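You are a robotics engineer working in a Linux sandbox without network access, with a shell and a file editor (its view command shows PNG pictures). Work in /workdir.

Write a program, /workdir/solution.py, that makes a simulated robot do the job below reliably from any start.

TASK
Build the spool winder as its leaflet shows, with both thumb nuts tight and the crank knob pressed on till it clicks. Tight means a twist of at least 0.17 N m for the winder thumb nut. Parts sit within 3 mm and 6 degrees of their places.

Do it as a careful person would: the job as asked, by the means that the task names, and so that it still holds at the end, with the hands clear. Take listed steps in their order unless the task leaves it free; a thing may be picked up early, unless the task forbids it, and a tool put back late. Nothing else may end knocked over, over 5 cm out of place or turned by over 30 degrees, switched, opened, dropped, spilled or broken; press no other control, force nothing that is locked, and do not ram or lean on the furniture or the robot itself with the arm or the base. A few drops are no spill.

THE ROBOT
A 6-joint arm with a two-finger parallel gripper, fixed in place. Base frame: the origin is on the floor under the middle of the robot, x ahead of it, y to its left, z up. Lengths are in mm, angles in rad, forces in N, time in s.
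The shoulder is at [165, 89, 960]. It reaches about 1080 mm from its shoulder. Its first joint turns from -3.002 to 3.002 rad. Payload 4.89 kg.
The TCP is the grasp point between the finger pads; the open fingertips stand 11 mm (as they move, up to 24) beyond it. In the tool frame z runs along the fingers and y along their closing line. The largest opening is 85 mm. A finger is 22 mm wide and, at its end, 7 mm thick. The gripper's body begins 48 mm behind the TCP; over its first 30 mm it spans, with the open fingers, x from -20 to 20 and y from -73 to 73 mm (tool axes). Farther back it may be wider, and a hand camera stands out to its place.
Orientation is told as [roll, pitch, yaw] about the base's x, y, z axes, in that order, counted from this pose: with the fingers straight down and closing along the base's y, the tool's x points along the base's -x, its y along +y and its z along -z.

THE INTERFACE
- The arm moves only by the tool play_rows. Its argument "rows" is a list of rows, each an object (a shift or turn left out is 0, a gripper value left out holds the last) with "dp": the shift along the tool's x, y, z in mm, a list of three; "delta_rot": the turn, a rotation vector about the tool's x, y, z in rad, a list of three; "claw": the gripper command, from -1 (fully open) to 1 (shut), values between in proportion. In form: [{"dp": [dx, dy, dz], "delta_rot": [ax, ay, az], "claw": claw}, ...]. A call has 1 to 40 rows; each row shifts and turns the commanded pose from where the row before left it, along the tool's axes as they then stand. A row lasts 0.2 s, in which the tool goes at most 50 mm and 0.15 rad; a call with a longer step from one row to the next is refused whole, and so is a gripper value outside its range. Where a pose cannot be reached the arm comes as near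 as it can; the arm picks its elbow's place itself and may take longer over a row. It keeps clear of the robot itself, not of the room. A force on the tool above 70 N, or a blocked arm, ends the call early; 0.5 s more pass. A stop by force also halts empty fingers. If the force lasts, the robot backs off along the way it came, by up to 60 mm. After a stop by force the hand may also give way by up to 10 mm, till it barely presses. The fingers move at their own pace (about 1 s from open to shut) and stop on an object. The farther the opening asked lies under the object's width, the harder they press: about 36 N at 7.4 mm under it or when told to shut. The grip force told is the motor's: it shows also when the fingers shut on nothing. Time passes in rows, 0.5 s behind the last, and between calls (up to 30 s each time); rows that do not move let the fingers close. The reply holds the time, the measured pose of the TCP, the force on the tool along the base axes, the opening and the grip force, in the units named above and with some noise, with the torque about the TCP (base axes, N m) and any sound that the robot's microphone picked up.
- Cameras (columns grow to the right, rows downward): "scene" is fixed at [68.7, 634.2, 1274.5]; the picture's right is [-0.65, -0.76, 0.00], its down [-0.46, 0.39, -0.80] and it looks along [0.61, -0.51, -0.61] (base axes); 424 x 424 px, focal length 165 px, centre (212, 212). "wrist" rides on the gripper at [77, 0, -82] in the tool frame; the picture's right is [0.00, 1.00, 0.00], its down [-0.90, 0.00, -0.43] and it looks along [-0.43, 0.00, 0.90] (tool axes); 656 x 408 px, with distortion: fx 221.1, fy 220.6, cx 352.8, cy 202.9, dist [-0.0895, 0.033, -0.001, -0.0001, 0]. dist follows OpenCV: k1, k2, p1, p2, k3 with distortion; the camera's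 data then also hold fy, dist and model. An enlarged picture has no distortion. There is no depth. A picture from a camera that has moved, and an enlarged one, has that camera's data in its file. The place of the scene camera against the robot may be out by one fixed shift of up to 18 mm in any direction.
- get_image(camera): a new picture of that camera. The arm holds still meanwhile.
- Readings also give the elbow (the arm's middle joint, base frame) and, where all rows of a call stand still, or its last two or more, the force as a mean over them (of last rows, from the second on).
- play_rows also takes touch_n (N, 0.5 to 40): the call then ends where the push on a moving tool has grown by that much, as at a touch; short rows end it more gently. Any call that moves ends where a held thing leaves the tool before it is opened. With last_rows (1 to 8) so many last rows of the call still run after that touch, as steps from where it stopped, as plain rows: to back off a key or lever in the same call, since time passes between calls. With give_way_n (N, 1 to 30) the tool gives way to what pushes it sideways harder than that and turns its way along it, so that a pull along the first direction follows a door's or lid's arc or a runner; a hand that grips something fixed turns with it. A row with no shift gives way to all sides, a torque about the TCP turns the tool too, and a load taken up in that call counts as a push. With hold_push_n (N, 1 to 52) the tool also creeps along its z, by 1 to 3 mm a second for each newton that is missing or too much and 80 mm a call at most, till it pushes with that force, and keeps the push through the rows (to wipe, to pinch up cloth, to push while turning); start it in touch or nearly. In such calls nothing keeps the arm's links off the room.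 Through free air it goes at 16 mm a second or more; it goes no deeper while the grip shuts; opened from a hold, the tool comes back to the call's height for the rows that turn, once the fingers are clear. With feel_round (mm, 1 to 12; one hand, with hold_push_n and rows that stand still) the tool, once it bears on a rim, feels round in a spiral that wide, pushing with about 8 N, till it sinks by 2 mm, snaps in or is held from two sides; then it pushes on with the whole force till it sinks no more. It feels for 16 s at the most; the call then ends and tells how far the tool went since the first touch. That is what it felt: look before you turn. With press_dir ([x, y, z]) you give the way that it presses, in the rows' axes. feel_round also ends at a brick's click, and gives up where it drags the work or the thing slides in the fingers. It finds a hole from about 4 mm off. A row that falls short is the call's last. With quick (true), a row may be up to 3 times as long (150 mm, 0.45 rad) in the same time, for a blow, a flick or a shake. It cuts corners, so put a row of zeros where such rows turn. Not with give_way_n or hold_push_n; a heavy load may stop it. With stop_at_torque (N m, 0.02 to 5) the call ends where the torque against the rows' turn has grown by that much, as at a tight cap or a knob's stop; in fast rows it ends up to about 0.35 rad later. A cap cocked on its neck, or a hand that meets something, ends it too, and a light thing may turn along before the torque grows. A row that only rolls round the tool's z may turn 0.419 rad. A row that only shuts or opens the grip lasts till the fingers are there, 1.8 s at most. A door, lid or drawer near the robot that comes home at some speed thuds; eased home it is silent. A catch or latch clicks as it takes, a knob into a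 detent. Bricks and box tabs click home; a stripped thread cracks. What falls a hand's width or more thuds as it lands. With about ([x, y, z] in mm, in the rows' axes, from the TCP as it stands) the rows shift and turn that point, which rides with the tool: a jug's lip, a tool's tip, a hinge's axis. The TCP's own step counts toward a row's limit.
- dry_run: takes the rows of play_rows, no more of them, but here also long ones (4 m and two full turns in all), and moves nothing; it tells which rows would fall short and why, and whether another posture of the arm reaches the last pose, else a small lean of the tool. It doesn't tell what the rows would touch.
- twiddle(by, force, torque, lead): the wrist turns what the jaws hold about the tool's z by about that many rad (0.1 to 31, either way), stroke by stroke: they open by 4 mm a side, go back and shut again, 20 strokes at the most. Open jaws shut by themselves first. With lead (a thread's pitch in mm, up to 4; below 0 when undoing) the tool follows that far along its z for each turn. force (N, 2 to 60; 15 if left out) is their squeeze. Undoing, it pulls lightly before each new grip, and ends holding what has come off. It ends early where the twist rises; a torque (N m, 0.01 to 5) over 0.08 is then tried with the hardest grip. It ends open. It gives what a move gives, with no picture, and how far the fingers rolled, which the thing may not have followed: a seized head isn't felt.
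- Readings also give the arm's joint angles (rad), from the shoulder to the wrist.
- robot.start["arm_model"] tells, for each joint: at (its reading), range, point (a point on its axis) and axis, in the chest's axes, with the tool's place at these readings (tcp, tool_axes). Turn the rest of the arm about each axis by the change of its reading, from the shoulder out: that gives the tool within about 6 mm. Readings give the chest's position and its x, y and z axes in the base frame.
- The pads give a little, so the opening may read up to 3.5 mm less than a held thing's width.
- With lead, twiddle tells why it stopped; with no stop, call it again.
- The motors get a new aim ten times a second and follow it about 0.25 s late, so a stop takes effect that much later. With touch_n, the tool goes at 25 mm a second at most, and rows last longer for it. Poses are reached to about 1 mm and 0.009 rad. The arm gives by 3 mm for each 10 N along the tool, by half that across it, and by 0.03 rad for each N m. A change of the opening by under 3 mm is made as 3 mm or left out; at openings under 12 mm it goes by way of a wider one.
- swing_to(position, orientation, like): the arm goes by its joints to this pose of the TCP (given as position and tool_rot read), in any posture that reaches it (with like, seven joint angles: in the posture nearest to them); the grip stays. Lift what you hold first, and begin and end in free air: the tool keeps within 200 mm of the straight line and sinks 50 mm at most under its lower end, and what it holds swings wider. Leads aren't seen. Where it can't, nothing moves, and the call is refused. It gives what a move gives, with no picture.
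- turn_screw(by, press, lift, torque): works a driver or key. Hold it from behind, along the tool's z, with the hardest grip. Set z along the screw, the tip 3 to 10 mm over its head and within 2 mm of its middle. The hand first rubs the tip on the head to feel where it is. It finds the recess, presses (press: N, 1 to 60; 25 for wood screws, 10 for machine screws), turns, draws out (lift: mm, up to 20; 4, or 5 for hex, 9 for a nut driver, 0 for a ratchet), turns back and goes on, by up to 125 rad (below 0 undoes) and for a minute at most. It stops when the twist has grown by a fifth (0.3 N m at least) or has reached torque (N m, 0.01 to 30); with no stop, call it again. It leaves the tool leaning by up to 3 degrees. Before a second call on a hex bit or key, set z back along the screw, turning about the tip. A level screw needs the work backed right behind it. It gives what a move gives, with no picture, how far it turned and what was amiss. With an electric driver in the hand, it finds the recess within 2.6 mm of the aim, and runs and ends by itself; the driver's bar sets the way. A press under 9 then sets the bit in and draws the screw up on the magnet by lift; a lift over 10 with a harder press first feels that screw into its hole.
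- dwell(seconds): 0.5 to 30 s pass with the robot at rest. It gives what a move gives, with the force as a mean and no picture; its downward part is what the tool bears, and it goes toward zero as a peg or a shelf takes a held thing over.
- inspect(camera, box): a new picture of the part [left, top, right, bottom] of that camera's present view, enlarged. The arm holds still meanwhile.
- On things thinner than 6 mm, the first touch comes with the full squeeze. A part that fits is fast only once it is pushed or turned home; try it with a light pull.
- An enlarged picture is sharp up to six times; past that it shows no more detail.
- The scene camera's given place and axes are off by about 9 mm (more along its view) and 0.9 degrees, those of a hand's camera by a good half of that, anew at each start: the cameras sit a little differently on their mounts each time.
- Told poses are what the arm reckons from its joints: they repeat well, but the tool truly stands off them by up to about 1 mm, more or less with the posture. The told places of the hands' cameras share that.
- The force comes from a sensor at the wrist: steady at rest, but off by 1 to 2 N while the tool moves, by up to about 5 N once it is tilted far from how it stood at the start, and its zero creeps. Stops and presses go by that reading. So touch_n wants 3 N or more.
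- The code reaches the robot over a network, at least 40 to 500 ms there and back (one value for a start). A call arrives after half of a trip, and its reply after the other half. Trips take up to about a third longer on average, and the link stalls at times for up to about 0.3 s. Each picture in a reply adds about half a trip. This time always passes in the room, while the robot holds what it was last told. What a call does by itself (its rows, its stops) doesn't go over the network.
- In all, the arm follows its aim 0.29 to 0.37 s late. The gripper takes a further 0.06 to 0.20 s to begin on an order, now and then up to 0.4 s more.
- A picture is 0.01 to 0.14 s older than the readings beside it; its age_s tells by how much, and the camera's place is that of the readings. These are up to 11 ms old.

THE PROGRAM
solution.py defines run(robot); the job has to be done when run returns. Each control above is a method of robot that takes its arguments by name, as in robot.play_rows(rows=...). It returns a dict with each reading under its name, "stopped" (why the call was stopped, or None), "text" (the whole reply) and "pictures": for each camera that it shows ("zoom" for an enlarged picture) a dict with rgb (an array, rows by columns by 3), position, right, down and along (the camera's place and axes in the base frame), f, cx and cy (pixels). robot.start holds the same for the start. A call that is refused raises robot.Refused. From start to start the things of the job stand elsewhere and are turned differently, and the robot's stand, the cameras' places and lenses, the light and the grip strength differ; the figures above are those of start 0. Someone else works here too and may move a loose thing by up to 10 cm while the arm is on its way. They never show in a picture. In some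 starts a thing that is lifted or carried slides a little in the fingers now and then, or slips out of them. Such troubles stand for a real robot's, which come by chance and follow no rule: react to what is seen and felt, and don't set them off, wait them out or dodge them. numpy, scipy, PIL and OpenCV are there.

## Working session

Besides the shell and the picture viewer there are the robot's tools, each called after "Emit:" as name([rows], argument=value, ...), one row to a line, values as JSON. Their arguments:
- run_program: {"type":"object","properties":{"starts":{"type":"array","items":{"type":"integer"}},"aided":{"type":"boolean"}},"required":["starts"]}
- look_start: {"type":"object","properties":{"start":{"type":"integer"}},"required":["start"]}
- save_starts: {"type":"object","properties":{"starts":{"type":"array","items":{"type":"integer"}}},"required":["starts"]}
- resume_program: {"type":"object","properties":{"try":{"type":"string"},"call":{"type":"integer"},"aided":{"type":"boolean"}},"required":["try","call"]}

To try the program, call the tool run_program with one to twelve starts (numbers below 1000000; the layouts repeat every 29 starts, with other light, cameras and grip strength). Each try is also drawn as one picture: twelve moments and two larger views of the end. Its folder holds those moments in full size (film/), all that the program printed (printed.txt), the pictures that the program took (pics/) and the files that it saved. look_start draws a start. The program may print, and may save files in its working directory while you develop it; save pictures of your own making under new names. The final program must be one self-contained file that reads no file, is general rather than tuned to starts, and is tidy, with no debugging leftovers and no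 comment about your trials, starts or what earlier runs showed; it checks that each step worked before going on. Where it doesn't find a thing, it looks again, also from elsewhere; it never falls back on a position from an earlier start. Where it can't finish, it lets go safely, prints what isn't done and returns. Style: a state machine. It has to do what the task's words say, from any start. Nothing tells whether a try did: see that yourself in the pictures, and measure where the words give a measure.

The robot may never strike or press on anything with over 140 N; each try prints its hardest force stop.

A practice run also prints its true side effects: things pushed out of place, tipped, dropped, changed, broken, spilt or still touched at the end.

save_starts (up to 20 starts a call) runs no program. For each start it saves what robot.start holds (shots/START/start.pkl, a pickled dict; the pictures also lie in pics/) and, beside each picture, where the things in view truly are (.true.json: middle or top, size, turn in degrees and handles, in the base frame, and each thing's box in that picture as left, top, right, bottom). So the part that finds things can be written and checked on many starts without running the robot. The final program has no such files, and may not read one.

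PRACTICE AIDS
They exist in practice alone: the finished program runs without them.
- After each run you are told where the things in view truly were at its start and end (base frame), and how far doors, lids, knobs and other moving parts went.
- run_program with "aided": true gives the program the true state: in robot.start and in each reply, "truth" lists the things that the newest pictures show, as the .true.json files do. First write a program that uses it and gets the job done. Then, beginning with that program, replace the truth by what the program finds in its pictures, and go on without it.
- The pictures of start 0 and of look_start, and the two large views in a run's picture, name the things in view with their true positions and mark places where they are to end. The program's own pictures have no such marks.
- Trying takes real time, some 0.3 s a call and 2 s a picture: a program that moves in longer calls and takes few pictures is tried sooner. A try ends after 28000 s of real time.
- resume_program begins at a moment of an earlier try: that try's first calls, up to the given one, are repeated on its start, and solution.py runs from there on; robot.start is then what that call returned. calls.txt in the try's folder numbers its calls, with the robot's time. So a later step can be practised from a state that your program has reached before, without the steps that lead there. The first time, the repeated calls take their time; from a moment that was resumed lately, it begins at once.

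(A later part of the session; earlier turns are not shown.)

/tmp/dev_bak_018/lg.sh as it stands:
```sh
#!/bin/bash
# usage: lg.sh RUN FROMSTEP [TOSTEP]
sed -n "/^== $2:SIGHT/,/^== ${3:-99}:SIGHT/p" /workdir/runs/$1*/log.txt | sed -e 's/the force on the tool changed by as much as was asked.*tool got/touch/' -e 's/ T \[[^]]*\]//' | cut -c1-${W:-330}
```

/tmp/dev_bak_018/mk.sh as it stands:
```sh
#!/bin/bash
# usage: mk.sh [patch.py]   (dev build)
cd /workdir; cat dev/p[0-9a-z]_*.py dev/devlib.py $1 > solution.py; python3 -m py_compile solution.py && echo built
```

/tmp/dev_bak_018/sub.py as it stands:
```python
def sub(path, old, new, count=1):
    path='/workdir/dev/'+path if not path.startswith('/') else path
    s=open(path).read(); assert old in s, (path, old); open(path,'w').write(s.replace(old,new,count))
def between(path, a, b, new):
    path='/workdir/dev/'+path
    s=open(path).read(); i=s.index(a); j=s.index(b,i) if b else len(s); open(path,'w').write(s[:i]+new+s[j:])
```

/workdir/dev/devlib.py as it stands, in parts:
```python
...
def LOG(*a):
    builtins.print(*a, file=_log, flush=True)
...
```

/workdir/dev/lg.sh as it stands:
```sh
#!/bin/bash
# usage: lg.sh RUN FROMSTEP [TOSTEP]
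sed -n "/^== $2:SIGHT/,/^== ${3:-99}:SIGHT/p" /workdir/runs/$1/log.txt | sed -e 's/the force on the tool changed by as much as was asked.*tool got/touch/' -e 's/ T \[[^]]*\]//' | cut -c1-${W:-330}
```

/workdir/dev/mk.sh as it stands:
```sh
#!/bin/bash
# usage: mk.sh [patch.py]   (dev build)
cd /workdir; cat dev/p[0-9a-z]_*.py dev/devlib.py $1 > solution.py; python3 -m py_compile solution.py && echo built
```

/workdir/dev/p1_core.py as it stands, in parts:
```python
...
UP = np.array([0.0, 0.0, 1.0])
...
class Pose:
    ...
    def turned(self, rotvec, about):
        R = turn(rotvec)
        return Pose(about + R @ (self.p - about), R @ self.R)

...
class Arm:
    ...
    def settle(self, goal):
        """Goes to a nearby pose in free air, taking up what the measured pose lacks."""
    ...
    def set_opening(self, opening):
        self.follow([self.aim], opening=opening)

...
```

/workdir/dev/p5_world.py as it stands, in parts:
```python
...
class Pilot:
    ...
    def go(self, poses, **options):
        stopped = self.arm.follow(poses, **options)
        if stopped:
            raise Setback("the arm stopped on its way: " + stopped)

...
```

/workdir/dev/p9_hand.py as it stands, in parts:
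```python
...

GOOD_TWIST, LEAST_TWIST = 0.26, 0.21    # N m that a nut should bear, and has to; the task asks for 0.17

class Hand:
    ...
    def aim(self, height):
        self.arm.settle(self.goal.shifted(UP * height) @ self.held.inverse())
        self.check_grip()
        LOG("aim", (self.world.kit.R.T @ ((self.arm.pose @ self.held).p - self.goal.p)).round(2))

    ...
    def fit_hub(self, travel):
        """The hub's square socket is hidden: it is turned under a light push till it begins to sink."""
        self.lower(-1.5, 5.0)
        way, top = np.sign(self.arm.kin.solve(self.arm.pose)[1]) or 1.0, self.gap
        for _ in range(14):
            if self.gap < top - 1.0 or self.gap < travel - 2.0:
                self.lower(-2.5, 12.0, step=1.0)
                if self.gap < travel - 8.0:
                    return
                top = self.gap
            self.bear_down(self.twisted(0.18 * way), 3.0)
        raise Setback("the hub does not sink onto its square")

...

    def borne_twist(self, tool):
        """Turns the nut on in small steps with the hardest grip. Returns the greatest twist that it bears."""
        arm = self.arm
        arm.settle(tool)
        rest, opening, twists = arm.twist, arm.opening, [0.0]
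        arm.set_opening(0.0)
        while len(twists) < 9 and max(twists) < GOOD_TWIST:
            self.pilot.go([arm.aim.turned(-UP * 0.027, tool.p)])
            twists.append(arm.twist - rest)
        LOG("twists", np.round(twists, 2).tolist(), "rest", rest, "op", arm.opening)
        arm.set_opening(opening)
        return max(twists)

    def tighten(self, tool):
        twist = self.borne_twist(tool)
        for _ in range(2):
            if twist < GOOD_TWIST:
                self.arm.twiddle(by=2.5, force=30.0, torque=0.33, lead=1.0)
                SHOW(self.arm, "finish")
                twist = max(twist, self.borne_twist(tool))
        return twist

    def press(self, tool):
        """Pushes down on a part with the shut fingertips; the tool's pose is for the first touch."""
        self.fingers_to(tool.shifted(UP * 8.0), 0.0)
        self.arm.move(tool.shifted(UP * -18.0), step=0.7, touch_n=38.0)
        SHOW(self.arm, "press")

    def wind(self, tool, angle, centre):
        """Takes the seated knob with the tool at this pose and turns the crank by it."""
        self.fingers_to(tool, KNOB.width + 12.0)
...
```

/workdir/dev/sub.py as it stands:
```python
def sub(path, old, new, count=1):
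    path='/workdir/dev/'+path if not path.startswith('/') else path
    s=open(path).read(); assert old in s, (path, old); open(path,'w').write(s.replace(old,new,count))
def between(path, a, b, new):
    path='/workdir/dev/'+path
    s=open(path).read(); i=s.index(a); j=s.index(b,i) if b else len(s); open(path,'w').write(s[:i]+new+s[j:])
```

```bash
cd /workdir; sed -e 's/ F \[[^]]*\]//' runs/023_start2/log.txt | cut -c1-200 | sed -n '23,50p' | grep -v "^   "; sed -e 's/ F \[[^]]*\]//' runs/023_start2/log.txt | cut -c1-200 | grep -n "^[0-9]* \|^run\|^0\.\|^tw" | sed -n '24,30p'
```

```text
5 0.11 [0.06, 0.07] (98.0, 816.0)
6 0.09 [0.05, 0.02] (96.0, 816.0)
7 0.18 [0.07, 0.07] (93.0, 816.0)
8 0.15 [0.02, -0.01] (92.0, 816.0)
9 0.11 [0.03, -0.03] (92.0, 816.0)
10 0.1 [0.06, 0.0] (92.0, 816.0)
11 0.12 [0.04, 0.06] (92.0, 816.0)
12 0.11 [0.05, 0.03] (92.0, 816.0)
13 0.1 [0.08, 0.07] (91.0, 816.0)
slow done (91.0, 816.0)
0.05x30 0.21 [0.13, 0.09] (84.0, 816.0)
0.14x14 0.16 [0.06, 0.01] (82.0, 816.0)
0.14x14 0.18 [0.06, -0.04] (81.0, 816.0)
tw30 (80.0, 816.0)
tw60 0.0 (78.0, 816.0)
0.4x5 0.08 [0.07, 0.04] (78.0, 816.0)
34:0.05x30 0.21 [0.13, 0.09] (84.0, 816.0)
35:   0.14x14 T [-0.1, -0.01, 0.16] op 23.9 t 1259.4 
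36:0.14x14 0.16 [0.06, 0.01] (82.0, 816.0)
37:   0.14x14 T [-0.06, 0.05, 0.18] op 23.9 t 1277.3 
38:0.14x14 0.18 [0.06, -0.04] (81.0, 816.0)
39:   tw30 T [-0.1, -0.04, 0.0] op 35.9 t 1301.0 fingers rolled: 1.082 | strokes: 2 | stopped: the twist at the wrist rose to the torque asked for
40:tw30 (80.0, 816.0)
```

```bash
cd /workdir; cat > /tmp/e.py <<'E'
import sys; sys.path.insert(0,'/workdir/dev')
from sub import *
between('p9_hand.py','    def borne_twist','    def press(','''    def tighten(self, tool):
        """Turns the nut on in small steps with the hardest grip. Returns the twist that it has borne twice."""
        arm, opening, twists = self.arm, self.arm.opening, [0.0, 0.0]
        for _ in range(4):
            arm.settle(tool.turned(UP * 0.45, tool.p))
            rest, steps = arm.twist, 0
            arm.set_opening(0.0)
            while steps < 18 and sorted(twists)[-2] < GOOD_TWIST:
                self.pilot.go([arm.aim.turned(-UP * 0.05, tool.p)])
                twists, steps = twists + [arm.twist - rest], steps + 1
            arm.set_opening(opening)
            LOG("twists", np.round(twists[-steps:], 2).tolist(), "rest", rest)
            if sorted(twists)[-2] >= GOOD_TWIST:
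                break
        return sorted(twists)[-2]

''')
sub('p9_hand.py','GOOD_TWIST, LEAST_TWIST = 0.26, 0.21','GOOD_TWIST, LEAST_TWIST = 0.26, 0.22')
sub('p9_hand.py','for _ in range(14):','for _ in range(18):')
E
python3 /tmp/e.py && dev/mk.sh
```

```text
built
```

Emit:
run_program(starts=[5,6,7,8,9,10,11,12,13,14,15,18], aided=true)

```text
start 5: the program ran to its end; ended at 1938 s after 792 calls; force stops 0; side effects: none; picture: runs/024_start5/film.png
truly, at the start (base frame, mm): steel axle middle [912.0, 136.0, 776.0], turned -45.0 degrees; gear spacer middle [956.0, 182.0, 746.0], turned 2.0 degrees; gear spacer middle [740.0, -109.0, 755.0], turned -179.0 degrees; bridge pillar middle [1009.0, 113.0, 749.0], turned -42.0 degrees; crank gear middle [473.0, 514.0, 779.0], turned 18.0 degrees; double gear middle [351.0, 416.0, 765.0], turned -134.0 degrees; idler gear middle [462.0, 332.0, 759.0], turned -103.0 degrees; spindle gear middle [535.0, 365.0, 773.0], turned 40.0 degrees; gear bridge middle [603.0, 119.0, 764.0], turned -45.0 degrees; winder crank middle [797.0, -27.0, 763.0], turned 56.0 degrees; spool hub middle [849.0, -112.0, 780.0], turned -45.0 degrees; guide post middle [1031.0, 17.0, 810.0], turned -45.0 degrees; guide roller middle [619.0, -14.0, 753.0], turned -90.0 degrees; winder thumb nut middle [868.0, 242.0, 749.0], turned 9.0 degrees; winder base middle [701.0, 216.0, 786.0], turned -45.0 degrees; winder kit board middle [672.0, 185.0, 751.0], turned -45.0 degrees
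truly, at the end (base frame, mm): steel axle middle [678.0, 221.0, 780.0], turned -34.0 degrees; steel axle middle [718.0, 180.0, 780.0], turned -42.0 degrees; gear spacer middle [718.0, 179.0, 771.0], turned -43.0 degrees; bridge pillar middle [787.0, 111.0, 782.0], turned -162.0 degrees; crank gear middle [639.0, 261.0, 795.0], turned -47.0 degrees; double gear middle [678.0, 221.0, 781.0], turned -162.0 degrees; idler gear middle [719.0, 180.0, 787.0], turned -155.0 degrees; spindle gear middle [749.0, 150.0, 801.0], turned 12.0 degrees; gear bridge middle [692.0, 207.0, 804.0], turned -45.0 degrees; winder crank middle [650.0, 249.0, 824.0], turned -47.0 degrees; spool hub middle [749.0, 150.0, 841.0], turned 11.0 degrees; guide post middle [729.0, 252.0, 812.0], turned -30.0 degrees; guide roller middle [728.0, 252.0, 860.0], turned -123.0 degrees; winder thumb nut middle [596.0, 304.0, 816.0], turned -46.0 degrees; winder thumb nut middle [787.0, 110.0, 816.0], turned -126.0 degrees; crank knob middle [664.0, 234.0, 836.0], turned -71.0 degrees
Setback in PICK: the spacer is no longer where it was measured
No spacer is seen where one was taken to be.
Setback in CHECK: the pillar stands 2.8 mm off its seat
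A thumb nut bears a twist of 0.26 N m.
A thumb nut bears a twist of 0.28 N m.
The spool winder is built.
calls 792 pics 200 clock 1938.3 real 1225

start 6: the program ran to its end; ended at 1777 s after 833 calls; force stops 0; side effects: none; picture: runs/024_start6/film.png
truly, at the start (base frame, mm): steel axle middle [907.0, 0.0, 776.0], turned -45.0 degrees; steel axle middle [936.0, -30.0, 776.0], turned -45.0 degrees; steel axle middle [966.0, -59.0, 776.0], turned -45.0 degrees; gear spacer middle [824.0, -289.0, 755.0], turned 140.0 degrees; crank gear middle [407.0, 464.0, 774.0], turned 44.0 degrees; double gear middle [401.0, 279.0, 765.0], turned -57.0 degrees; idler gear middle [429.0, 161.0, 759.0], turned 157.0 degrees; spindle gear middle [507.0, 390.0, 773.0], turned 166.0 degrees; gear bridge middle [568.0, 13.0, 764.0], turned -45.0 degrees; winder crank middle [733.0, -163.0, 763.0], turned 138.0 degrees; spool hub middle [946.0, 140.0, 771.0], turned -24.0 degrees; guide post middle [996.0, -89.0, 810.0], turned -45.0 degrees; guide roller middle [792.0, -187.0, 757.0], turned -131.0 degrees; winder thumb nut middle [854.0, -33.0, 756.0], turned 73.0 degrees; winder thumb nut middle [920.0, -185.0, 756.0], turned -135.0 degrees; crank knob middle [843.0, -193.0, 759.0], turned 62.0 degrees
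truly, at the end (base frame, mm): steel axle middle [643.0, 115.0, 780.0], turned -36.0 degrees; steel axle middle [684.0, 74.0, 780.0], turned -34.0 degrees; gear spacer middle [684.0, 74.0, 771.0], turned 69.0 degrees; bridge pillar middle [753.0, 5.0, 782.0], turned 138.0 degrees; crank gear middle [602.0, 155.0, 795.0], turned 42.0 degrees; double gear middle [644.0, 115.0, 781.0], turned -47.0 degrees; idler gear middle [683.0, 73.0, 787.0], turned 82.0 degrees; spindle gear middle [714.0, 45.0, 801.0], turned 168.0 degrees; gear bridge middle [657.0, 101.0, 804.0], turned -45.0 degrees; winder crank middle [613.0, 143.0, 824.0], turned -48.0 degrees; spool hub middle [714.0, 45.0, 841.0], turned 81.0 degrees; guide post middle [693.0, 147.0, 812.0], turned -30.0 degrees; guide roller middle [692.0, 147.0, 860.0], turned -101.0 degrees; winder thumb nut middle [560.0, 197.0, 816.0], turned 62.0 degrees; winder thumb nut middle [753.0, 5.0, 816.0], turned -152.0 degrees; crank knob middle [627.0, 128.0, 836.0], turned 178.0 degrees
A thumb nut bears a twist of 0.26 N m.
A thumb nut bears a twist of 0.27 N m.
The spool winder is built.
calls 833 pics 187 clock 1776.5 real 1195

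start 7: the program ran to its end; ended at 1997 s after 926 calls; force stops 0; side effects: none; picture: runs/024_start7/film.png
truly, at the start (base frame, mm): steel axle middle [599.0, 691.0, 776.0], turned 0.0 degrees; steel axle middle [641.0, 691.0, 776.0], turned 0.0 degrees; steel axle middle [683.0, 691.0, 776.0], turned 0.0 degrees; steel axle middle [725.0, 691.0, 776.0], turned 0.0 degrees; gear spacer middle [518.0, 503.0, 755.0], turned -9.0 degrees; gear spacer middle [654.0, 735.0, 746.0], turned 123.0 degrees; bridge pillar middle [506.0, 409.0, 766.0], turned 35.0 degrees; bridge pillar middle [695.0, 656.0, 766.0], turned 49.0 degrees; crank gear middle [130.0, 621.0, 779.0], turned -90.0 degrees; double gear middle [4.0, 537.0, 765.0], turned 73.0 degrees; idler gear middle [155.0, 455.0, 759.0], turned 126.0 degrees; spindle gear middle [77.0, 434.0, 773.0], turned 101.0 degrees; gear bridge middle [392.0, 461.0, 764.0], turned 0.0 degrees; winder crank middle [538.0, 751.0, 754.0], turned -21.0 degrees; spool hub middle [649.0, 389.0, 780.0], turned -176.0 degrees; guide post middle [767.0, 691.0, 810.0], turned 0.0 degrees
truly, at the end (base frame, mm): steel axle middle [373.0, 585.0, 780.0], turned 13.0 degrees; steel axle middle [430.0, 586.0, 780.0], turned -14.0 degrees; gear spacer middle [431.0, 586.0, 771.0], turned -53.0 degrees; bridge pillar middle [528.0, 586.0, 782.0], turned 34.0 degrees; crank gear middle [316.0, 586.0, 795.0], turned -92.0 degrees; double gear middle [373.0, 585.0, 781.0], turned 45.0 degrees; idler gear middle [430.0, 586.0, 787.0], turned 82.0 degrees; spindle gear middle [474.0, 585.0, 801.0], turned 15.0 degrees; gear bridge middle [392.0, 586.0, 804.0], turned 0.0 degrees; winder crank middle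 [332.0, 586.0, 824.0], turned -1.0 degrees; spool hub middle [474.0, 585.0, 841.0], turned -167.0 degrees; guide post middle [386.0, 644.0, 812.0], turned 15.0 degrees; guide roller middle [385.0, 643.0, 860.0], turned 21.0 degrees; winder thumb nut middle [256.0, 586.0, 816.0], turned -164.0 degrees; winder thumb nut middle [528.0, 586.0, 816.0], turned -96.0 degrees; crank knob middle [353.0, 586.0, 836.0], turned 123.0 degrees
A thumb nut bears a twist of 0.23 N m.
A thumb nut bears a twist of 0.26 N m.
The spool winder is built.
calls 926 pics 187 clock 1996.8 real 1388

start 8: the program ran to its end; ended at 2322 s after 891 calls; force stops 0; side effects: none; picture: runs/024_start8/film.png
truly, at the start (base frame, mm): steel axle middle [641.0, 641.0, 776.0], turned 0.0 degrees; steel axle middle [683.0, 641.0, 776.0], turned 0.0 degrees; steel axle middle [725.0, 641.0, 776.0], turned 0.0 degrees; gear spacer middle [360.0, 632.0, 755.0], turned 79.0 degrees; bridge pillar middle [474.0, 316.0, 749.0], turned 179.0 degrees; bridge pillar middle [772.0, 369.0, 766.0], turned -80.0 degrees; crank gear middle [64.0, 630.0, 779.0], turned 102.0 degrees; double gear middle [12.0, 493.0, 765.0], turned 117.0 degrees; idler gear middle [173.0, 493.0, 759.0], turned -10.0 degrees; spindle gear middle [146.0, 395.0, 773.0], turned -156.0 degrees; gear bridge middle [392.0, 411.0, 764.0], turned 0.0 degrees; winder crank middle [625.0, 449.0, 763.0], turned -41.0 degrees; spool hub middle [675.0, 360.0, 780.0], turned -154.0 degrees; guide post middle [767.0, 641.0, 810.0], turned 0.0 degrees; guide roller middle [535.0, 342.0, 757.0], turned -27.0 degrees; winder thumb nut middle [407.0, 663.0, 756.0], turned 84.0 degrees
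truly, at the end (base frame, mm): steel axle middle [373.0, 536.0, 780.0], turned -3.0 degrees; steel axle middle [430.0, 536.0, 780.0], turned 13.0 degrees; gear spacer middle [430.0, 536.0, 771.0], turned 49.0 degrees; bridge pillar middle [528.0, 536.0, 782.0], turned -50.0 degrees; crank gear middle [316.0, 536.0, 795.0], turned 92.0 degrees; double gear middle [373.0, 535.0, 781.0], turned 97.0 degrees; idler gear middle [430.0, 536.0, 787.0], turned -58.0 degrees; spindle gear middle [473.0, 536.0, 801.0], turned -153.0 degrees; gear bridge middle [392.0, 536.0, 804.0], turned 0.0 degrees; winder crank middle [332.0, 537.0, 824.0], turned 2.0 degrees; spool hub middle [473.0, 536.0, 841.0], turned -155.0 degrees; guide post middle [386.0, 594.0, 812.0], turned 15.0 degrees; guide roller middle [385.0, 594.0, 860.0], turned -11.0 degrees; winder thumb nut middle [256.0, 536.0, 816.0], turned 59.0 degrees; winder thumb nut middle [528.0, 536.0, 816.0], turned 76.0 degrees; crank knob middle [353.0, 538.0, 836.0], turned 145.0 degrees
Setback in PICK: the double gear is no longer where it was measured
No double gear is seen where one was taken to be.
Setback in FIT: the idler gear does not find its way in
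Setback in FIT: the idler gear does not find its way in
Setback in FIT: the idler gear does not find its way in
Setback in CHECK: the idler gear stands 2.8 mm off its seat
Setback in FIT: the idler gear does not find its way in
A thumb nut bears a twist of 0.29 N m.
A thumb nut bears a twist of 0.26 N m.
The spool winder is built.
calls 891 pics 218 clock 2321.9 real 1480

start 9: the program ran to its end; ended at 1751 s after 762 calls; force stops 0; side effects: none; picture: runs/024_start9/film.png
truly, at the start (base frame, mm): gear spacer middle [691.0, 29.0, 755.0], turned 13.0 degrees; gear spacer middle [634.0, -52.0, 755.0], turned 169.0 degrees; bridge pillar middle [964.0, 142.0, 757.0], turned -111.0 degrees; bridge pillar middle [956.0, 221.0, 757.0], turned 118.0 degrees; crank gear middle [375.0, 523.0, 779.0], turned 60.0 degrees; double gear middle [262.0, 447.0, 756.0], turned -180.0 degrees; idler gear middle [561.0, 422.0, 759.0], turned 133.0 degrees; spindle gear middle [491.0, 352.0, 773.0], turned -60.0 degrees; gear bridge middle [532.0, 119.0, 764.0], turned -45.0 degrees; winder crank middle [741.0, 258.0, 763.0], turned 17.0 degrees; spool hub middle [784.0, -94.0, 780.0], turned 160.0 degrees; guide post middle [960.0, 17.0, 810.0], turned -45.0 degrees; guide roller middle [863.0, -37.0, 757.0], turned 8.0 degrees; winder thumb nut middle [903.0, 156.0, 747.0], turned -122.0 degrees; winder thumb nut middle [711.0, -151.0, 756.0], turned 97.0 degrees; crank knob middle [890.0, 200.0, 750.0], turned -87.0 degrees
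truly, at the end (base frame, mm): steel axle middle [607.0, 221.0, 780.0], turned -34.0 degrees; steel axle middle [648.0, 180.0, 780.0], turned -45.0 degrees; bridge pillar middle [717.0, 111.0, 782.0], turned -111.0 degrees; crank gear middle [568.0, 261.0, 795.0], turned 44.0 degrees; double gear middle [607.0, 221.0, 781.0], turned 152.0 degrees; idler gear middle [648.0, 180.0, 787.0], turned 79.0 degrees; spindle gear middle [679.0, 150.0, 801.0], turned -93.0 degrees; gear bridge middle [621.0, 207.0, 804.0], turned -45.0 degrees; winder crank middle [579.0, 249.0, 824.0], turned -46.0 degrees; spool hub middle [679.0, 150.0, 841.0], turned 175.0 degrees; guide post middle [658.0, 253.0, 812.0], turned -30.0 degrees; guide roller middle [658.0, 252.0, 860.0], turned 52.0 degrees; winder thumb nut middle [525.0, 304.0, 816.0], turned 162.0 degrees; winder thumb nut middle [717.0, 111.0, 816.0], turned 93.0 degrees; crank knob middle [593.0, 234.0, 836.0], turned -163.0 degrees; winder base middle [631.0, 216.0, 786.0], turned -45.0 degrees
A thumb nut bears a twist of 0.26 N m.
A thumb nut bears a twist of 0.29 N m.
The spool winder is built.
calls 762 pics 183 clock 1750.7 real 1058

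start 10: the program ran to its end; ended at 597 s after 336 calls; force stops 0; side effects: none; picture: runs/024_start10/film.png
truly, at the start (base frame, mm): steel axle middle [649.0, 641.0, 776.0], turned 0.0 degrees; steel axle middle [691.0, 641.0, 776.0], turned 0.0 degrees; steel axle middle [733.0, 641.0, 776.0], turned 0.0 degrees; gear spacer middle [400.0, 367.0, 755.0], turned -91.0 degrees; gear spacer middle [726.0, 725.0, 746.0], turned -108.0 degrees; crank gear middle [32.0, 618.0, 777.0], turned -6.0 degrees; double gear middle [81.0, 458.0, 765.0], turned 141.0 degrees; idler gear middle [241.0, 636.0, 759.0], turned -71.0 degrees; spindle gear middle [199.0, 419.0, 773.0], turned -67.0 degrees; gear bridge middle [442.0, 411.0, 764.0], turned 0.0 degrees; winder crank middle [635.0, 413.0, 763.0], turned -40.0 degrees; spool hub middle [804.0, 425.0, 780.0], turned 76.0 degrees; guide post middle [817.0, 641.0, 810.0], turned 0.0 degrees; guide roller middle [739.0, 327.0, 753.0], turned 115.0 degrees; winder thumb nut middle [702.0, 491.0, 756.0], turned 169.0 degrees; winder thumb nut middle [620.0, 355.0, 756.0], turned 38.0 degrees
truly, at the end (base frame, mm): steel axle middle [262.0, 542.0, 753.0], turned -179.0 degrees; gear spacer middle [400.0, 367.0, 755.0], turned -91.0 degrees; gear spacer middle [726.0, 725.0, 746.0], turned -108.0 degrees; bridge pillar middle [795.0, 513.0, 766.0], turned -6.0 degrees; bridge pillar middle [580.0, 757.0, 757.0], turned 32.0 degrees; crank gear middle [32.0, 618.0, 777.0], turned -6.0 degrees; double gear middle [81.0, 458.0, 765.0], turned 141.0 degrees; idler gear middle [162.0, 622.0, 759.0], turned -56.0 degrees; spindle gear middle [222.0, 411.0, 773.0], turned -75.0 degrees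; gear bridge middle [442.0, 411.0, 764.0], turned 0.0 degrees; winder crank middle [635.0, 413.0, 763.0], turned -40.0 degrees; spool hub middle [804.0, 425.0, 780.0], turned 76.0 degrees; guide post middle [817.0, 641.0, 810.0], turned 0.0 degrees; guide roller middle [739.0, 327.0, 753.0], turned 115.0 degrees; winder thumb nut middle [702.0, 491.0, 756.0], turned 169.0 degrees; winder thumb nut middle [620.0, 355.0, 756.0], turned 37.0 degrees
Setback in FIT: the arm stopped on its way: stopped in row 4: the held thing left the tool; the commanded pose is now the measured one
Not done: axle, axle, axle, axle, spacer, spacer, crank gear, double gear, idler gear, spindle gear, pillar, pillar, bridge, thumb nut, thumb nut, crank, spool hub, guide post, crank knob, guide roller
calls 336 pics 87 clock 596.6 real 399

start 11: the program ran to its end; ended at 1954 s after 942 calls; force stops 0; side effects: none; picture: runs/024_start11/film.png
truly, at the start (base frame, mm): steel axle middle [741.0, -99.0, 776.0], turned -90.0 degrees; steel axle middle [741.0, -141.0, 776.0], turned -90.0 degrees; steel axle middle [741.0, -183.0, 776.0], turned -90.0 degrees; steel axle middle [741.0, -225.0, 776.0], turned -90.0 degrees; gear spacer middle [769.0, -223.0, 755.0], turned 68.0 degrees; bridge pillar middle [464.0, -18.0, 766.0], turned 60.0 degrees; bridge pillar middle [446.0, -250.0, 766.0], turned -152.0 degrees; crank gear middle [724.0, 458.0, 779.0], turned 148.0 degrees; double gear middle [560.0, 503.0, 765.0], turned 88.0 degrees; idler gear middle [644.0, 354.0, 759.0], turned -145.0 degrees; spindle gear middle [513.0, 348.0, 773.0], turned -118.0 degrees; gear bridge middle [511.0, 108.0, 764.0], turned -90.0 degrees; winder crank middle [581.0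, -94.0, 763.0], turned -65.0 degrees; spool hub middle [607.0, -239.0, 780.0], turned 30.0 degrees; guide post middle [741.0, -267.0, 810.0], turned -90.0 degrees; guide roller middle [884.0, -153.0, 748.0], turned -87.0 degrees
truly, at the end (base frame, mm): steel axle middle [635.0, 70.0, 780.0], turned -60.0 degrees; crank gear middle [636.0, 185.0, 795.0], turned 94.0 degrees; double gear middle [635.0, 127.0, 781.0], turned 53.0 degrees; idler gear middle [635.0, 70.0, 787.0], turned 125.0 degrees; spindle gear middle [635.0, 28.0, 801.0], turned -174.0 degrees; gear bridge middle [635.0, 108.0, 804.0], turned -90.0 degrees; winder crank middle [636.0, 168.0, 824.0], turned -86.0 degrees; spool hub middle [636.0, 28.0, 841.0], turned 96.0 degrees; guide post middle [693.0, 115.0, 812.0], turned -60.0 degrees; guide roller middle [693.0, 115.0, 860.0], turned -72.0 degrees; winder thumb nut middle [635.0, 245.0, 816.0], turned 87.0 degrees; crank knob middle [638.0, 148.0, 836.0], turned -137.0 degrees; winder base middle [648.0, 108.0, 786.0], turned -90.0 degrees; winder kit board middle [606.0, 106.0, 751.0], turned -90.0 degrees; towel middle [887.0, 122.0, 767.0], its own corners [[827.0, 122.0, 741.0], [888.0, 52.0, 759.0], [824.0, 100.0, 790.0], [893.0, 245.0, 741.0]], 22% lying open
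Setback in FIT: the arm stopped on its way: stopped in row 5: the held thing left the tool; the commanded pose is now the measured one
A thumb nut bears a twist of 0.25 N m.
A thumb nut bears a twist of 0.25 N m.
Setback in FIT: the arm stopped on its way: stopped in row 4: the held thing left the tool; the commanded pose is now the measured one
The spool winder is built.
calls 942 pics 199 clock 1953.8 real 1436

start 12: the program ran to its end; ended at 1752 s after 787 calls; force stops 0; side effects: none; picture: runs/024_start12/film.png
truly, at the start (base frame, mm): steel axle middle [599.0, 641.0, 776.0], turned 0.0 degrees; steel axle middle [641.0, 641.0, 776.0], turned 0.0 degrees; steel axle middle [683.0, 641.0, 776.0], turned 0.0 degrees; steel axle middle [725.0, 641.0, 776.0], turned 0.0 degrees; gear spacer middle [532.0, 463.0, 755.0], turned 39.0 degrees; gear spacer middle [773.0, 585.0, 755.0], turned -120.0 degrees; bridge pillar middle [778.0, 464.0, 766.0], turned -7.0 degrees; bridge pillar middle [779.0, 783.0, 757.0], turned 87.0 degrees; crank gear middle [-20.0, 611.0, 777.0], turned 154.0 degrees; double gear middle [-38.0, 458.0, 756.0], turned -87.0 degrees; idler gear middle [139.0, 429.0, 759.0], turned -169.0 degrees; spindle gear middle [176.0, 541.0, 773.0], turned -20.0 degrees; gear bridge middle [392.0, 411.0, 764.0], turned 0.0 degrees; winder crank middle [602.0, 395.0, 763.0], turned 154.0 degrees; spool hub middle [700.0, 350.0, 780.0], turned -119.0 degrees; guide post middle [767.0, 641.0, 810.0], turned 0.0 degrees
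truly, at the end (base frame, mm): steel axle middle [373.0, 535.0, 780.0], turned -5.0 degrees; steel axle middle [430.0, 535.0, 780.0], turned 13.0 degrees; gear spacer middle [430.0, 535.0, 771.0], turned 11.0 degrees; bridge pillar middle [528.0, 535.0, 782.0], turned 118.0 degrees; crank gear middle [316.0, 536.0, 795.0], turned 179.0 degrees; double gear middle [373.0, 535.0, 781.0], turned -124.0 degrees; idler gear middle [430.0, 536.0, 787.0], turned -168.0 degrees; spindle gear middle [473.0, 534.0, 801.0], turned -40.0 degrees; gear bridge middle [392.0, 535.0, 804.0], turned 0.0 degrees; winder crank middle [332.0, 535.0, 824.0], turned -1.0 degrees; spool hub middle [474.0, 535.0, 841.0], turned -130.0 degrees; guide post middle [385.0, 593.0, 812.0], turned 15.0 degrees; guide roller middle [385.0, 593.0, 860.0], turned 37.0 degrees; winder thumb nut middle [256.0, 535.0, 816.0], turned 58.0 degrees; winder thumb nut middle [528.0, 535.0, 816.0], turned 37.0 degrees; crank knob middle [353.0, 535.0, 836.0], turned -129.0 degrees
Setback in FIT: the arm stopped on its way: stopped in row 9: the held thing left the tool; the commanded pose is now the measured one
A thumb nut bears a twist of 0.29 N m.
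A thumb nut bears a twist of 0.28 N m.
The spool winder is built.
calls 787 pics 194 clock 1751.7 real 1099

start 13: the program ran to its end; ended at 1740 s after 759 calls; force stops 0; side effects: none; picture: runs/024_start13/film.png
truly, at the start (base frame, mm): steel axle middle [806.0, 100.0, 776.0], turned -45.0 degrees; steel axle middle [836.0, 71.0, 776.0], turned -45.0 degrees; steel axle middle [865.0, 41.0, 776.0], turned -45.0 degrees; steel axle middle [895.0, 11.0, 776.0], turned -45.0 degrees; gear spacer middle [637.0, -29.0, 755.0], turned -88.0 degrees; gear spacer middle [832.0, 33.0, 755.0], turned -29.0 degrees; crank gear middle [387.0, 475.0, 779.0], turned -144.0 degrees; double gear middle [341.0, 354.0, 765.0], turned -66.0 degrees; idler gear middle [491.0, 364.0, 759.0], turned -7.0 degrees; spindle gear middle [289.0, 274.0, 773.0], turned -43.0 degrees; gear bridge middle [497.0, 84.0, 764.0], turned -45.0 degrees; winder crank middle [652.0, -124.0, 763.0], turned 32.0 degrees; spool hub middle [778.0, -54.0, 780.0], turned 115.0 degrees; guide post middle [925.0, -18.0, 810.0], turned -45.0 degrees; guide roller middle [923.0, 120.0, 748.0], turned 21.0 degrees; winder thumb nut middle [692.0, 284.0, 752.0], turned 136.0 degrees
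truly, at the end (base frame, mm): steel axle middle [572.0, 185.0, 780.0], turned -48.0 degrees; steel axle middle [613.0, 145.0, 780.0], turned -49.0 degrees; gear spacer middle [613.0, 145.0, 771.0], turned -87.0 degrees; bridge pillar middle [682.0, 76.0, 782.0], turned -135.0 degrees; crank gear middle [532.0, 225.0, 795.0], turned -133.0 degrees; double gear middle [572.0, 185.0, 781.0], turned -98.0 degrees; idler gear middle [613.0, 145.0, 787.0], turned -53.0 degrees; spindle gear middle [643.0, 114.0, 801.0], turned -92.0 degrees; gear bridge middle [585.0, 171.0, 804.0], turned -45.0 degrees; winder crank middle [544.0, 214.0, 824.0], turned -44.0 degrees; spool hub middle [644.0, 114.0, 841.0], turned 88.0 degrees; guide post middle [622.0, 218.0, 812.0], turned -15.0 degrees; guide roller middle [622.0, 218.0, 860.0], turned 36.0 degrees; winder thumb nut middle [489.0, 268.0, 816.0], turned 20.0 degrees; winder thumb nut middle [682.0, 76.0, 816.0], turned 41.0 degrees; crank knob middle [559.0, 200.0, 836.0], turned -162.0 degrees
A thumb nut bears a twist of 0.30 N m.
A thumb nut bears a twist of 0.26 N m.
The spool winder is built.
calls 759 pics 192 clock 1740.0 real 1171

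start 14: the program ran to its end; ended at 2116 s after 784 calls; force stops 0; side effects: none; picture: runs/024_start14/film.png
truly, at the start (base frame, mm): gear spacer middle [738.0, 63.0, 755.0], turned 5.0 degrees; gear spacer middle [590.0, -72.0, 746.0], turned -47.0 degrees; bridge pillar middle [544.0, 13.0, 766.0], turned -155.0 degrees; crank gear middle [332.0, 601.0, 774.0], turned 5.0 degrees; double gear middle [255.0, 472.0, 765.0], turned -16.0 degrees; idler gear middle [303.0, 288.0, 759.0], turned -21.0 degrees; spindle gear middle [508.0, 445.0, 773.0], turned -106.0 degrees; gear bridge middle [497.0, 155.0, 764.0], turned -45.0 degrees; winder crank middle [693.0, 11.0, 763.0], turned -140.0 degrees; spool hub middle [770.0, -11.0, 780.0], turned 143.0 degrees; guide post middle [925.0, 52.0, 810.0], turned -45.0 degrees; guide roller middle [981.0, 198.0, 748.0], turned 130.0 degrees; winder thumb nut middle [713.0, 351.0, 747.0], turned -12.0 degrees; winder thumb nut middle [668.0, -99.0, 756.0], turned -78.0 degrees; crank knob middle [929.0, 158.0, 750.0], turned 48.0 degrees; winder base middle [595.0, 252.0, 786.0], turned -45.0 degrees
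truly, at the end (base frame, mm): steel axle middle [572.0, 256.0, 780.0], turned -30.0 degrees; steel axle middle [612.0, 215.0, 780.0], turned -31.0 degrees; crank gear middle [531.0, 297.0, 795.0], turned -135.0 degrees; double gear middle [572.0, 257.0, 781.0], turned -28.0 degrees; idler gear middle [612.0, 215.0, 787.0], turned -105.0 degrees; spindle gear middle [642.0, 186.0, 801.0], turned -110.0 degrees; gear bridge middle [585.0, 243.0, 804.0], turned -45.0 degrees; winder crank middle [543.0, 286.0, 824.0], turned -44.0 degrees; spool hub middle [642.0, 187.0, 841.0], turned -110.0 degrees; guide post middle [622.0, 288.0, 812.0], turned -30.0 degrees; guide roller middle [622.0, 288.0, 860.0], turned 130.0 degrees; winder thumb nut middle [489.0, 339.0, 816.0], turned -38.0 degrees; winder thumb nut middle [681.0, 147.0, 816.0], turned -101.0 degrees; crank knob middle [558.0, 272.0, 836.0], turned 89.0 degrees; winder base middle [595.0, 251.0, 786.0], turned -45.0 degrees; winder kit board middle [566.0, 221.0, 751.0], turned -45.0 degrees
Setback in PICK: the pillar is no longer where it was measured
No pillar is seen where one was taken to be.
No pillar is seen where one was taken to be.
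A thumb nut bears a twist of 0.27 N m.
A thumb nut bears a twist of 0.28 N m.
The spool winder is built.
calls 784 pics 204 clock 2116.2 real 1266

start 15: the program ran to its end; ended at 2112 s after 905 calls; force stops 0; side effects: none; picture: runs/024_start15/film.png
truly, at the start (base frame, mm): steel axle middle [841.0, 206.0, 776.0], turned -45.0 degrees; steel axle middle [871.0, 177.0, 776.0], turned -45.0 degrees; steel axle middle [901.0, 147.0, 776.0], turned -45.0 degrees; steel axle middle [931.0, 117.0, 776.0], turned -45.0 degrees; gear spacer middle [779.0, 330.0, 750.0], turned 163.0 degrees; bridge pillar middle [974.0, 189.0, 757.0], turned 24.0 degrees; bridge pillar middle [742.0, -110.0, 766.0], turned -129.0 degrees; crank gear middle [418.0, 566.0, 779.0], turned 9.0 degrees; double gear middle [296.0, 503.0, 765.0], turned -72.0 degrees; idler gear middle [313.0, 392.0, 759.0], turned 41.0 degrees; spindle gear middle [365.0, 341.0, 773.0], turned -80.0 degrees; gear bridge middle [532.0, 190.0, 764.0], turned -45.0 degrees; winder crank middle [680.0, -1.0, 763.0], turned 32.0 degrees; spool hub middle [778.0, -41.0, 780.0], turned -45.0 degrees; guide post middle [960.0, 88.0, 810.0], turned -45.0 degrees; guide roller middle [883.0, 8.0, 757.0], turned 131.0 degrees
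truly, at the end (base frame, mm): steel axle middle [608.0, 290.0, 780.0], turned -33.0 degrees; steel axle middle [649.0, 250.0, 780.0], turned -30.0 degrees; gear spacer middle [649.0, 250.0, 771.0], turned 127.0 degrees; bridge pillar middle [525.0, 373.0, 782.0], turned 10.0 degrees; crank gear middle [568.0, 331.0, 795.0], turned -47.0 degrees; double gear middle [608.0, 290.0, 781.0], turned -98.0 degrees; idler gear middle [649.0, 250.0, 787.0], turned -34.0 degrees; spindle gear middle [679.0, 220.0, 801.0], turned -105.0 degrees; gear bridge middle [621.0, 276.0, 804.0], turned -45.0 degrees; winder crank middle [579.0, 319.0, 824.0], turned -46.0 degrees; spool hub middle [679.0, 220.0, 841.0], turned -15.0 degrees; guide post middle [658.0, 322.0, 812.0], turned -30.0 degrees; guide roller middle [658.0, 322.0, 860.0], turned 146.0 degrees; winder thumb nut middle [525.0, 373.0, 816.0], turned 103.0 degrees; winder thumb nut middle [718.0, 181.0, 816.0], turned -100.0 degrees; crank knob middle [593.0, 304.0, 836.0], turned -155.0 degrees
A thumb nut bears a twist of 0.25 N m.
A thumb nut bears a twist of 0.25 N m.
The spool winder is built.
calls 905 pics 183 clock 2111.5 real 1522

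start 18: the program ran to its end; ended at 1980 s after 790 calls; force stops 0; side effects: none; picture: runs/024_start18/film.png
truly, at the start (base frame, mm): steel axle middle [806.0, 100.0, 776.0], turned -45.0 degrees; steel axle middle [836.0, 71.0, 776.0], turned -45.0 degrees; steel axle middle [865.0, 41.0, 776.0], turned -45.0 degrees; steel axle middle [895.0, 11.0, 776.0], turned -45.0 degrees; gear spacer middle [808.0, 172.0, 749.0], turned -45.0 degrees; gear spacer middle [1009.0, 69.0, 746.0], turned 69.0 degrees; bridge pillar middle [643.0, -144.0, 766.0], turned -172.0 degrees; bridge pillar middle [753.0, 266.0, 757.0], turned 107.0 degrees; crank gear middle [337.0, 510.0, 776.0], turned 108.0 degrees; double gear middle [308.0, 366.0, 765.0], turned -45.0 degrees; idler gear middle [417.0, 327.0, 759.0], turned 91.0 degrees; spindle gear middle [267.0, 279.0, 773.0], turned 31.0 degrees; gear bridge middle [497.0, 84.0, 764.0], turned -45.0 degrees; winder crank middle [673.0, -89.0, 763.0], turned 45.0 degrees; spool hub middle [728.0, -161.0, 780.0], turned -120.0 degrees; guide post middle [925.0, -18.0, 810.0], turned -45.0 degrees
truly, at the end (base frame, mm): steel axle middle [572.0, 185.0, 780.0], turned -46.0 degrees; steel axle middle [612.0, 145.0, 780.0], turned -43.0 degrees; gear spacer middle [612.0, 145.0, 771.0], turned 127.0 degrees; bridge pillar middle [681.0, 76.0, 782.0], turned -142.0 degrees; crank gear middle [532.0, 226.0, 795.0], turned -44.0 degrees; double gear middle [572.0, 185.0, 781.0], turned -80.0 degrees; idler gear middle [612.0, 144.0, 787.0], turned 42.0 degrees; spindle gear middle [643.0, 115.0, 801.0], turned 0.0 degrees; gear bridge middle [586.0, 172.0, 804.0], turned -45.0 degrees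; winder crank middle [543.0, 214.0, 824.0], turned -45.0 degrees; spool hub middle [643.0, 115.0, 841.0], turned -90.0 degrees; guide post middle [622.0, 217.0, 812.0], turned -15.0 degrees; guide roller middle [622.0, 217.0, 860.0], turned -77.0 degrees; winder thumb nut middle [489.0, 268.0, 816.0], turned -51.0 degrees; winder thumb nut middle [681.0, 76.0, 816.0], turned -97.0 degrees; crank knob middle [558.0, 200.0, 836.0], turned -75.0 degrees
Setback in FIT: the arm stopped on its way: stopped in row 5: the held thing left the tool; the commanded pose is now the measured one
A thumb nut bears a twist of 0.29 N m.
A thumb nut bears a twist of 0.26 N m.
Setback in PICK: the crank knob is no longer where it was measured
The spool winder is built.
calls 790 pics 199 clock 1979.9 real 1183
```

```bash
cd /workdir; W=150 dev/lg.sh 024_start10 0 | head -60; echo; W=150 dev/lg.sh 024_start8 8 9 | grep -v "^locate\|grip" | head -70
```

```text
== 0:SIGHT axle call 55 clock 100.6 real 144
sight q 0.69 [ 0.16 -0.19 -0.34] spin -0
locate axle 2 False q 0.73 lead 0.73 tilt 0
plan axle cost 0.53 slant 0 lean 0 0  open 20.0 20.0 drop 0.0 
last look q 0.58 share 0.76 [-0.06 -0.26 -0.  ]
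   grip F [0.1 0.1 0.7] op 8.0 t 127.1 
   !! call 74 0:FIT stopped in row 4: the held thing left the tool; the commanded pose is now the measured one
Setback in FIT: the arm stopped on its way: stopped in row 4: the held thing left the tool; the commanded pose is now the measured one
== 0:RECOVER axle call 74 clock 130.8 real 156
== 0:SEARCH axle call 76 clock 133.4 real 156
adopt axle 0.37 [186. 132. -12.] tilt 92
locate axle 2 False q 0.64 lead 0.64 tilt 90
plan axle cost 1.04 slant 90 lean 0 0 ends open 65.8 65.8 drop 0.0 park
last look q 0.62 share 1.00 [-0.18  0.28 -0.14]
   grip F [ 0.1 -0.2  0.5] op 53.6 t 164.3 
in hand q 0.74 share 0.87 [-1.66 -0.06 -0.04] [ 0.  -0.2 -0. ]
aim [ 0.27 -0.02  5.76]
   lower gap 0.1 F [-0.1  0.3  0.8] op 53.6 t 177.8 stopped in row 7: touch
locate axle 2 False q 0.67 lead 0.67 tilt 90
plan axle cost 1.20 slant 90 lean 0 0 ends open 65.8 65.8 drop 0.0 park
last look q 0.60 share 1.00 [-0.5  -0.14 -0.01]
   grip F [-0.1 -0.3  0.6] op 53.6 t 199.5 
in hand q 0.48 share 0.76 [ 0.23 -0.18  0.63] [ 0.2 -0.1 -0. ]
aim [0.27 0.12 5.91]
   lower gap -1.3 F [0.2 0.1 0.9] op 53.6 t 212.4 stopped in row 7: touch
locate axle 2 False q 0.62 lead 0.62 tilt 90
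plan axle NONE
locate bridge 2 False q 0.77 lead 0.26 tilt 0
locate idler gear 2 False q 0.52 lead 0.11 tilt 1
plan idler gear cost 0.80 slant 0 lean 0 0  open 32.0 32.0 drop 0.0 park
last look q 0.61 share 1.00 [-0.44 -0.5  -0.01]
   grip F [ 0.  -0.3  0.8] op 20.0 t 260.0 
in hand q 0.51 share 0.56 [0.01 0.7  0.44] [ 0.1 -0.   0. ]
aim [ 0.55 -0.15  5.21]
   lower gap -0.4 F [-0.5  0.1  0.8] op 20.0 t 268.5 stopped in row 7: touch
locate axle 2 False q 0.66 lead 0.66 tilt 90
plan axle cost 1.20 slant 90 lean 0 0 ends open 65.8 65.8 drop 0.0 park
last look q 0.59 share 1.00 [-0.18  0.01 -0.16]
   grip F [-0.1 -0.2  0.7] op 53.6 t 288.1 
in hand q 0.77 share 0.77 [-1.3   0.08 -0.45] [-0.2 -0.   0. ]
aim [-0.04 -0.16  6.  ]
   lower gap 0.1 F [ 0.5 -0.2  0.9] op 53.6 t 300.7 stopped in row 7: touch
locate axle 2 False q 0.65 lead 0.65 tilt 90
plan axle cost 1.20 slant 90 lean 0 0 ends open 65.8 65.8 drop 0.0 park
last look q 0.59 share 1.00 [-0.38 -0.03 -0.17]
   grip F [-0.1 -0.1  0.6] op 53.6 t 322.0 
in hand q 0.42 share 0.76 [-0.55  0.05  1.76] [-0. -0.  0.]
aim [0.51 0.7  5.06]
   lower gap -1.8 F [ 0.1 -0.4  3.1] op 53.6 t 337.0 
locate axle 2 False q 0.67 lead 0.67 tilt 90
plan axle NONE
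locate bridge 2 False q 0.74 lead 0.25 tilt 0
locate spindle gear 2 False q 0.55 lead 0.37 tilt 0
plan spindle gear cost 0.53 slant 0 lean 0 0  open 32.0 32.0 drop 0.0 park
last look q 0.57 share 1.00 [-0.47 -0.23 -0.04]
   grip F [-0.2 -0.2  0.6] op 19.6 t 387.0 
in hand q 0.61 share 0.64 [-0.07  0.49  0.29] [-0.1  0.2  0.5]
aim [0.06 0.53 5.62]
   lower gap -0.1 F [-0.4  0.1  1.1] op 19.6 t 394.1 stopped in row 7: touch
locate axle 2 False q 0.64 lead 0.64 tilt 90

== 8:SIGHT idler gear call 328 clock 698.0 real 397
sight q 0.67 [-0.21 -0.4  -0.3 ] spin -0
plan idler gear cost 0.80 slant 0 lean 0 0  open 32.0 32.0 drop 0.0 
last look q 0.59 share 1.00 [-0.09 -0.25  0.01]
in hand q 0.59 share 0.57 [-1.04  0.4   2.41] [ 0.1 -1.9  0. ]
aim [-0.42  0.25 33.98]
   lower gap 27.7 F [-0.6 -0.1  1.6] op 19.9 t 748.7 stopped in row 8: touch
   lower gap 27.7 F [-0.2 -0.4  1.9] op 19.9 t 751.4 stopped in row 8: touch
   bear gap 27.5 F [-0.4 -0.4  8.2] op 19.9 t 769.1 the tool went since the first touch: [-0.4, 0.1, -0.1]
Setback in FIT: the idler gear does not find its way in
== 8:RECOVER idler gear call 354 clock 769.1 real 440
   lower gap -2.1 F [-0.9 -0.4  0.8] op 19.9 t 782.7 stopped in row 35: touch
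== 8:SIGHT idler gear call 359 clock 786.1 real 449
sight q 0.58 [-0.27 -0.09  0.04] spin -0
plan idler gear cost 0.80 slant 0 lean 0 0  open 32.0 32.0 drop 0.0 
last look q 0.61 share 1.00 [ 0.28 -0.21  0.03]
in hand q 0.58 share 0.55 [-1.18  0.56  2.27] [ 0.1 -2.1  0. ]
aim [ 0.29  0.65 33.58]
   lower gap 27.9 F [-0.9 -0.3  1.7] op 19.9 t 832.7 stopped in row 8: touch
   lower gap 27.8 F [-0.6 -0.2  1.7] op 19.9 t 835.4 stopped in row 8: touch
   bear gap 27.6 F [-0.3 -0.3  8.3] op 19.9 t 853.1 the tool went since the first touch: [-0.5, 0.6, -0.1]
Setback in FIT: the idler gear does not find its way in
== 8:RECOVER idler gear call 383 clock 853.1 real 494
   lower gap -2.0 F [-0.4 -0.3  1. ] op 19.9 t 866.9 stopped in row 36: touch
== 8:SIGHT idler gear call 388 clock 870.3 real 503
sight q 0.67 [-0.14  0.28 -0.01] spin 0
plan idler gear cost 0.80 slant 0 lean 0 0  open 32.0 32.0 drop 0.0 
last look q 0.59 share 1.00 [ 0.17 -0.49  0.  ]
in hand q 0.59 share 0.56 [-1.25  0.28  2.38] [ 0.1 -1.9 -0. ]
aim [-4.600e-01  2.000e-02  3.329e+01]
   lower gap 27.9 F [-0.3 -0.4  1.6] op 19.9 t 923.2 stopped in row 9: touch
   lower gap 27.9 F [-0.8 -1.2  1.6] op 19.9 t 925.9 stopped in row 8: touch
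   bear gap 27.6 F [-0.3 -0.8  8.2] op 19.9 t 943.6 the tool went since the first touch: [-0.3, 0.9, -0.1]
Setback in FIT: the idler gear does not find its way in
== 8:RECOVER idler gear call 416 clock 943.6 real 552
   lower gap -2.1 F [-0.8 -0.6  1.3] op 19.9 t 957.3 stopped in row 36: touch
== 8:SIGHT idler gear call 421 clock 960.7 real 561
sight q 0.62 [ 0.2   0.36 -0.04] spin 0
plan idler gear cost 0.80 slant 0 lean 0 0  open 32.0 32.0 drop 0.0 
last look q 0.60 share 1.00 [ 0.33 -0.15  0.06]
in hand q 0.59 share 0.57 [-1.    0.34  2.2 ] [ 0.1 -2.1  0. ]
aim [-0.11 -0.38 33.1 ]
   lower gap 27.5 F [ 0.2 -0.2  1.5] op 19.9 t 1009.2 stopped in row 9: touch
   lower gap 27.5 F [ 0.1 -0.5  2.3] op 19.9 t 1011.9 stopped in row 9: touch
   bear gap -2.3 F [-0.1 -0.8  7. ] op 19.9 t 1025.0 the tool went since the first touch: [3.0, 1.3, -29.9] | stopped in row 4: it sank and bears agai
on seat q 0.46 [-2.76 -0.69 -0.07] tilt 0.4
Setback in CHECK: the idler gear stands 2.8 mm off its seat
== 8:RECOVER idler gear call 454 clock 1037.5 real 613
plan idler gear cost 0.80 slant 0 lean 0 0  open 32.0 32.0 drop 0.0 
last look q 0.44 share 0.96 [-0.13 -0.22  0.05]
in hand q 0.52 share 0.55 [-0.24  0.55 -0.2 ] [ 0.1 -0.3 -0. ]
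aim [-0.24  0.26 34.01]
   lower gap 29.6 F [-0.7 -0.1  2.4] op 19.9 t 1072.5 stopped in row 7: touch
   lower gap 30.0 F [-0.1 -0.1  2.6] op 19.9 t 1075.1 stopped in row 8: touch
   bear gap 29.5 F [-0.4 -0.   8.7] op 19.9 t 1092.9 the tool went since the first touch: [0.0, 0.9, -0.1]
Setback in FIT: the idler gear does not find its way in
== 8:RECOVER idler gear call 474 clock 1092.9 real 660
   lower gap 0.1 F [ 0.  -0.4  2.2] op 19.9 t 1103.9 stopped in row 34: touch
== 8:SIGHT idler gear call 479 clock 1107.1 real 671
sight q 0.74 [ 0.23 -0.27 -0.11] spin -0
on seat q 0.44 [ 0.13  0.02 -0.11] tilt 0.5
== 9:SIGHT spindle gear call 492 clock 1135.9 real 682
```

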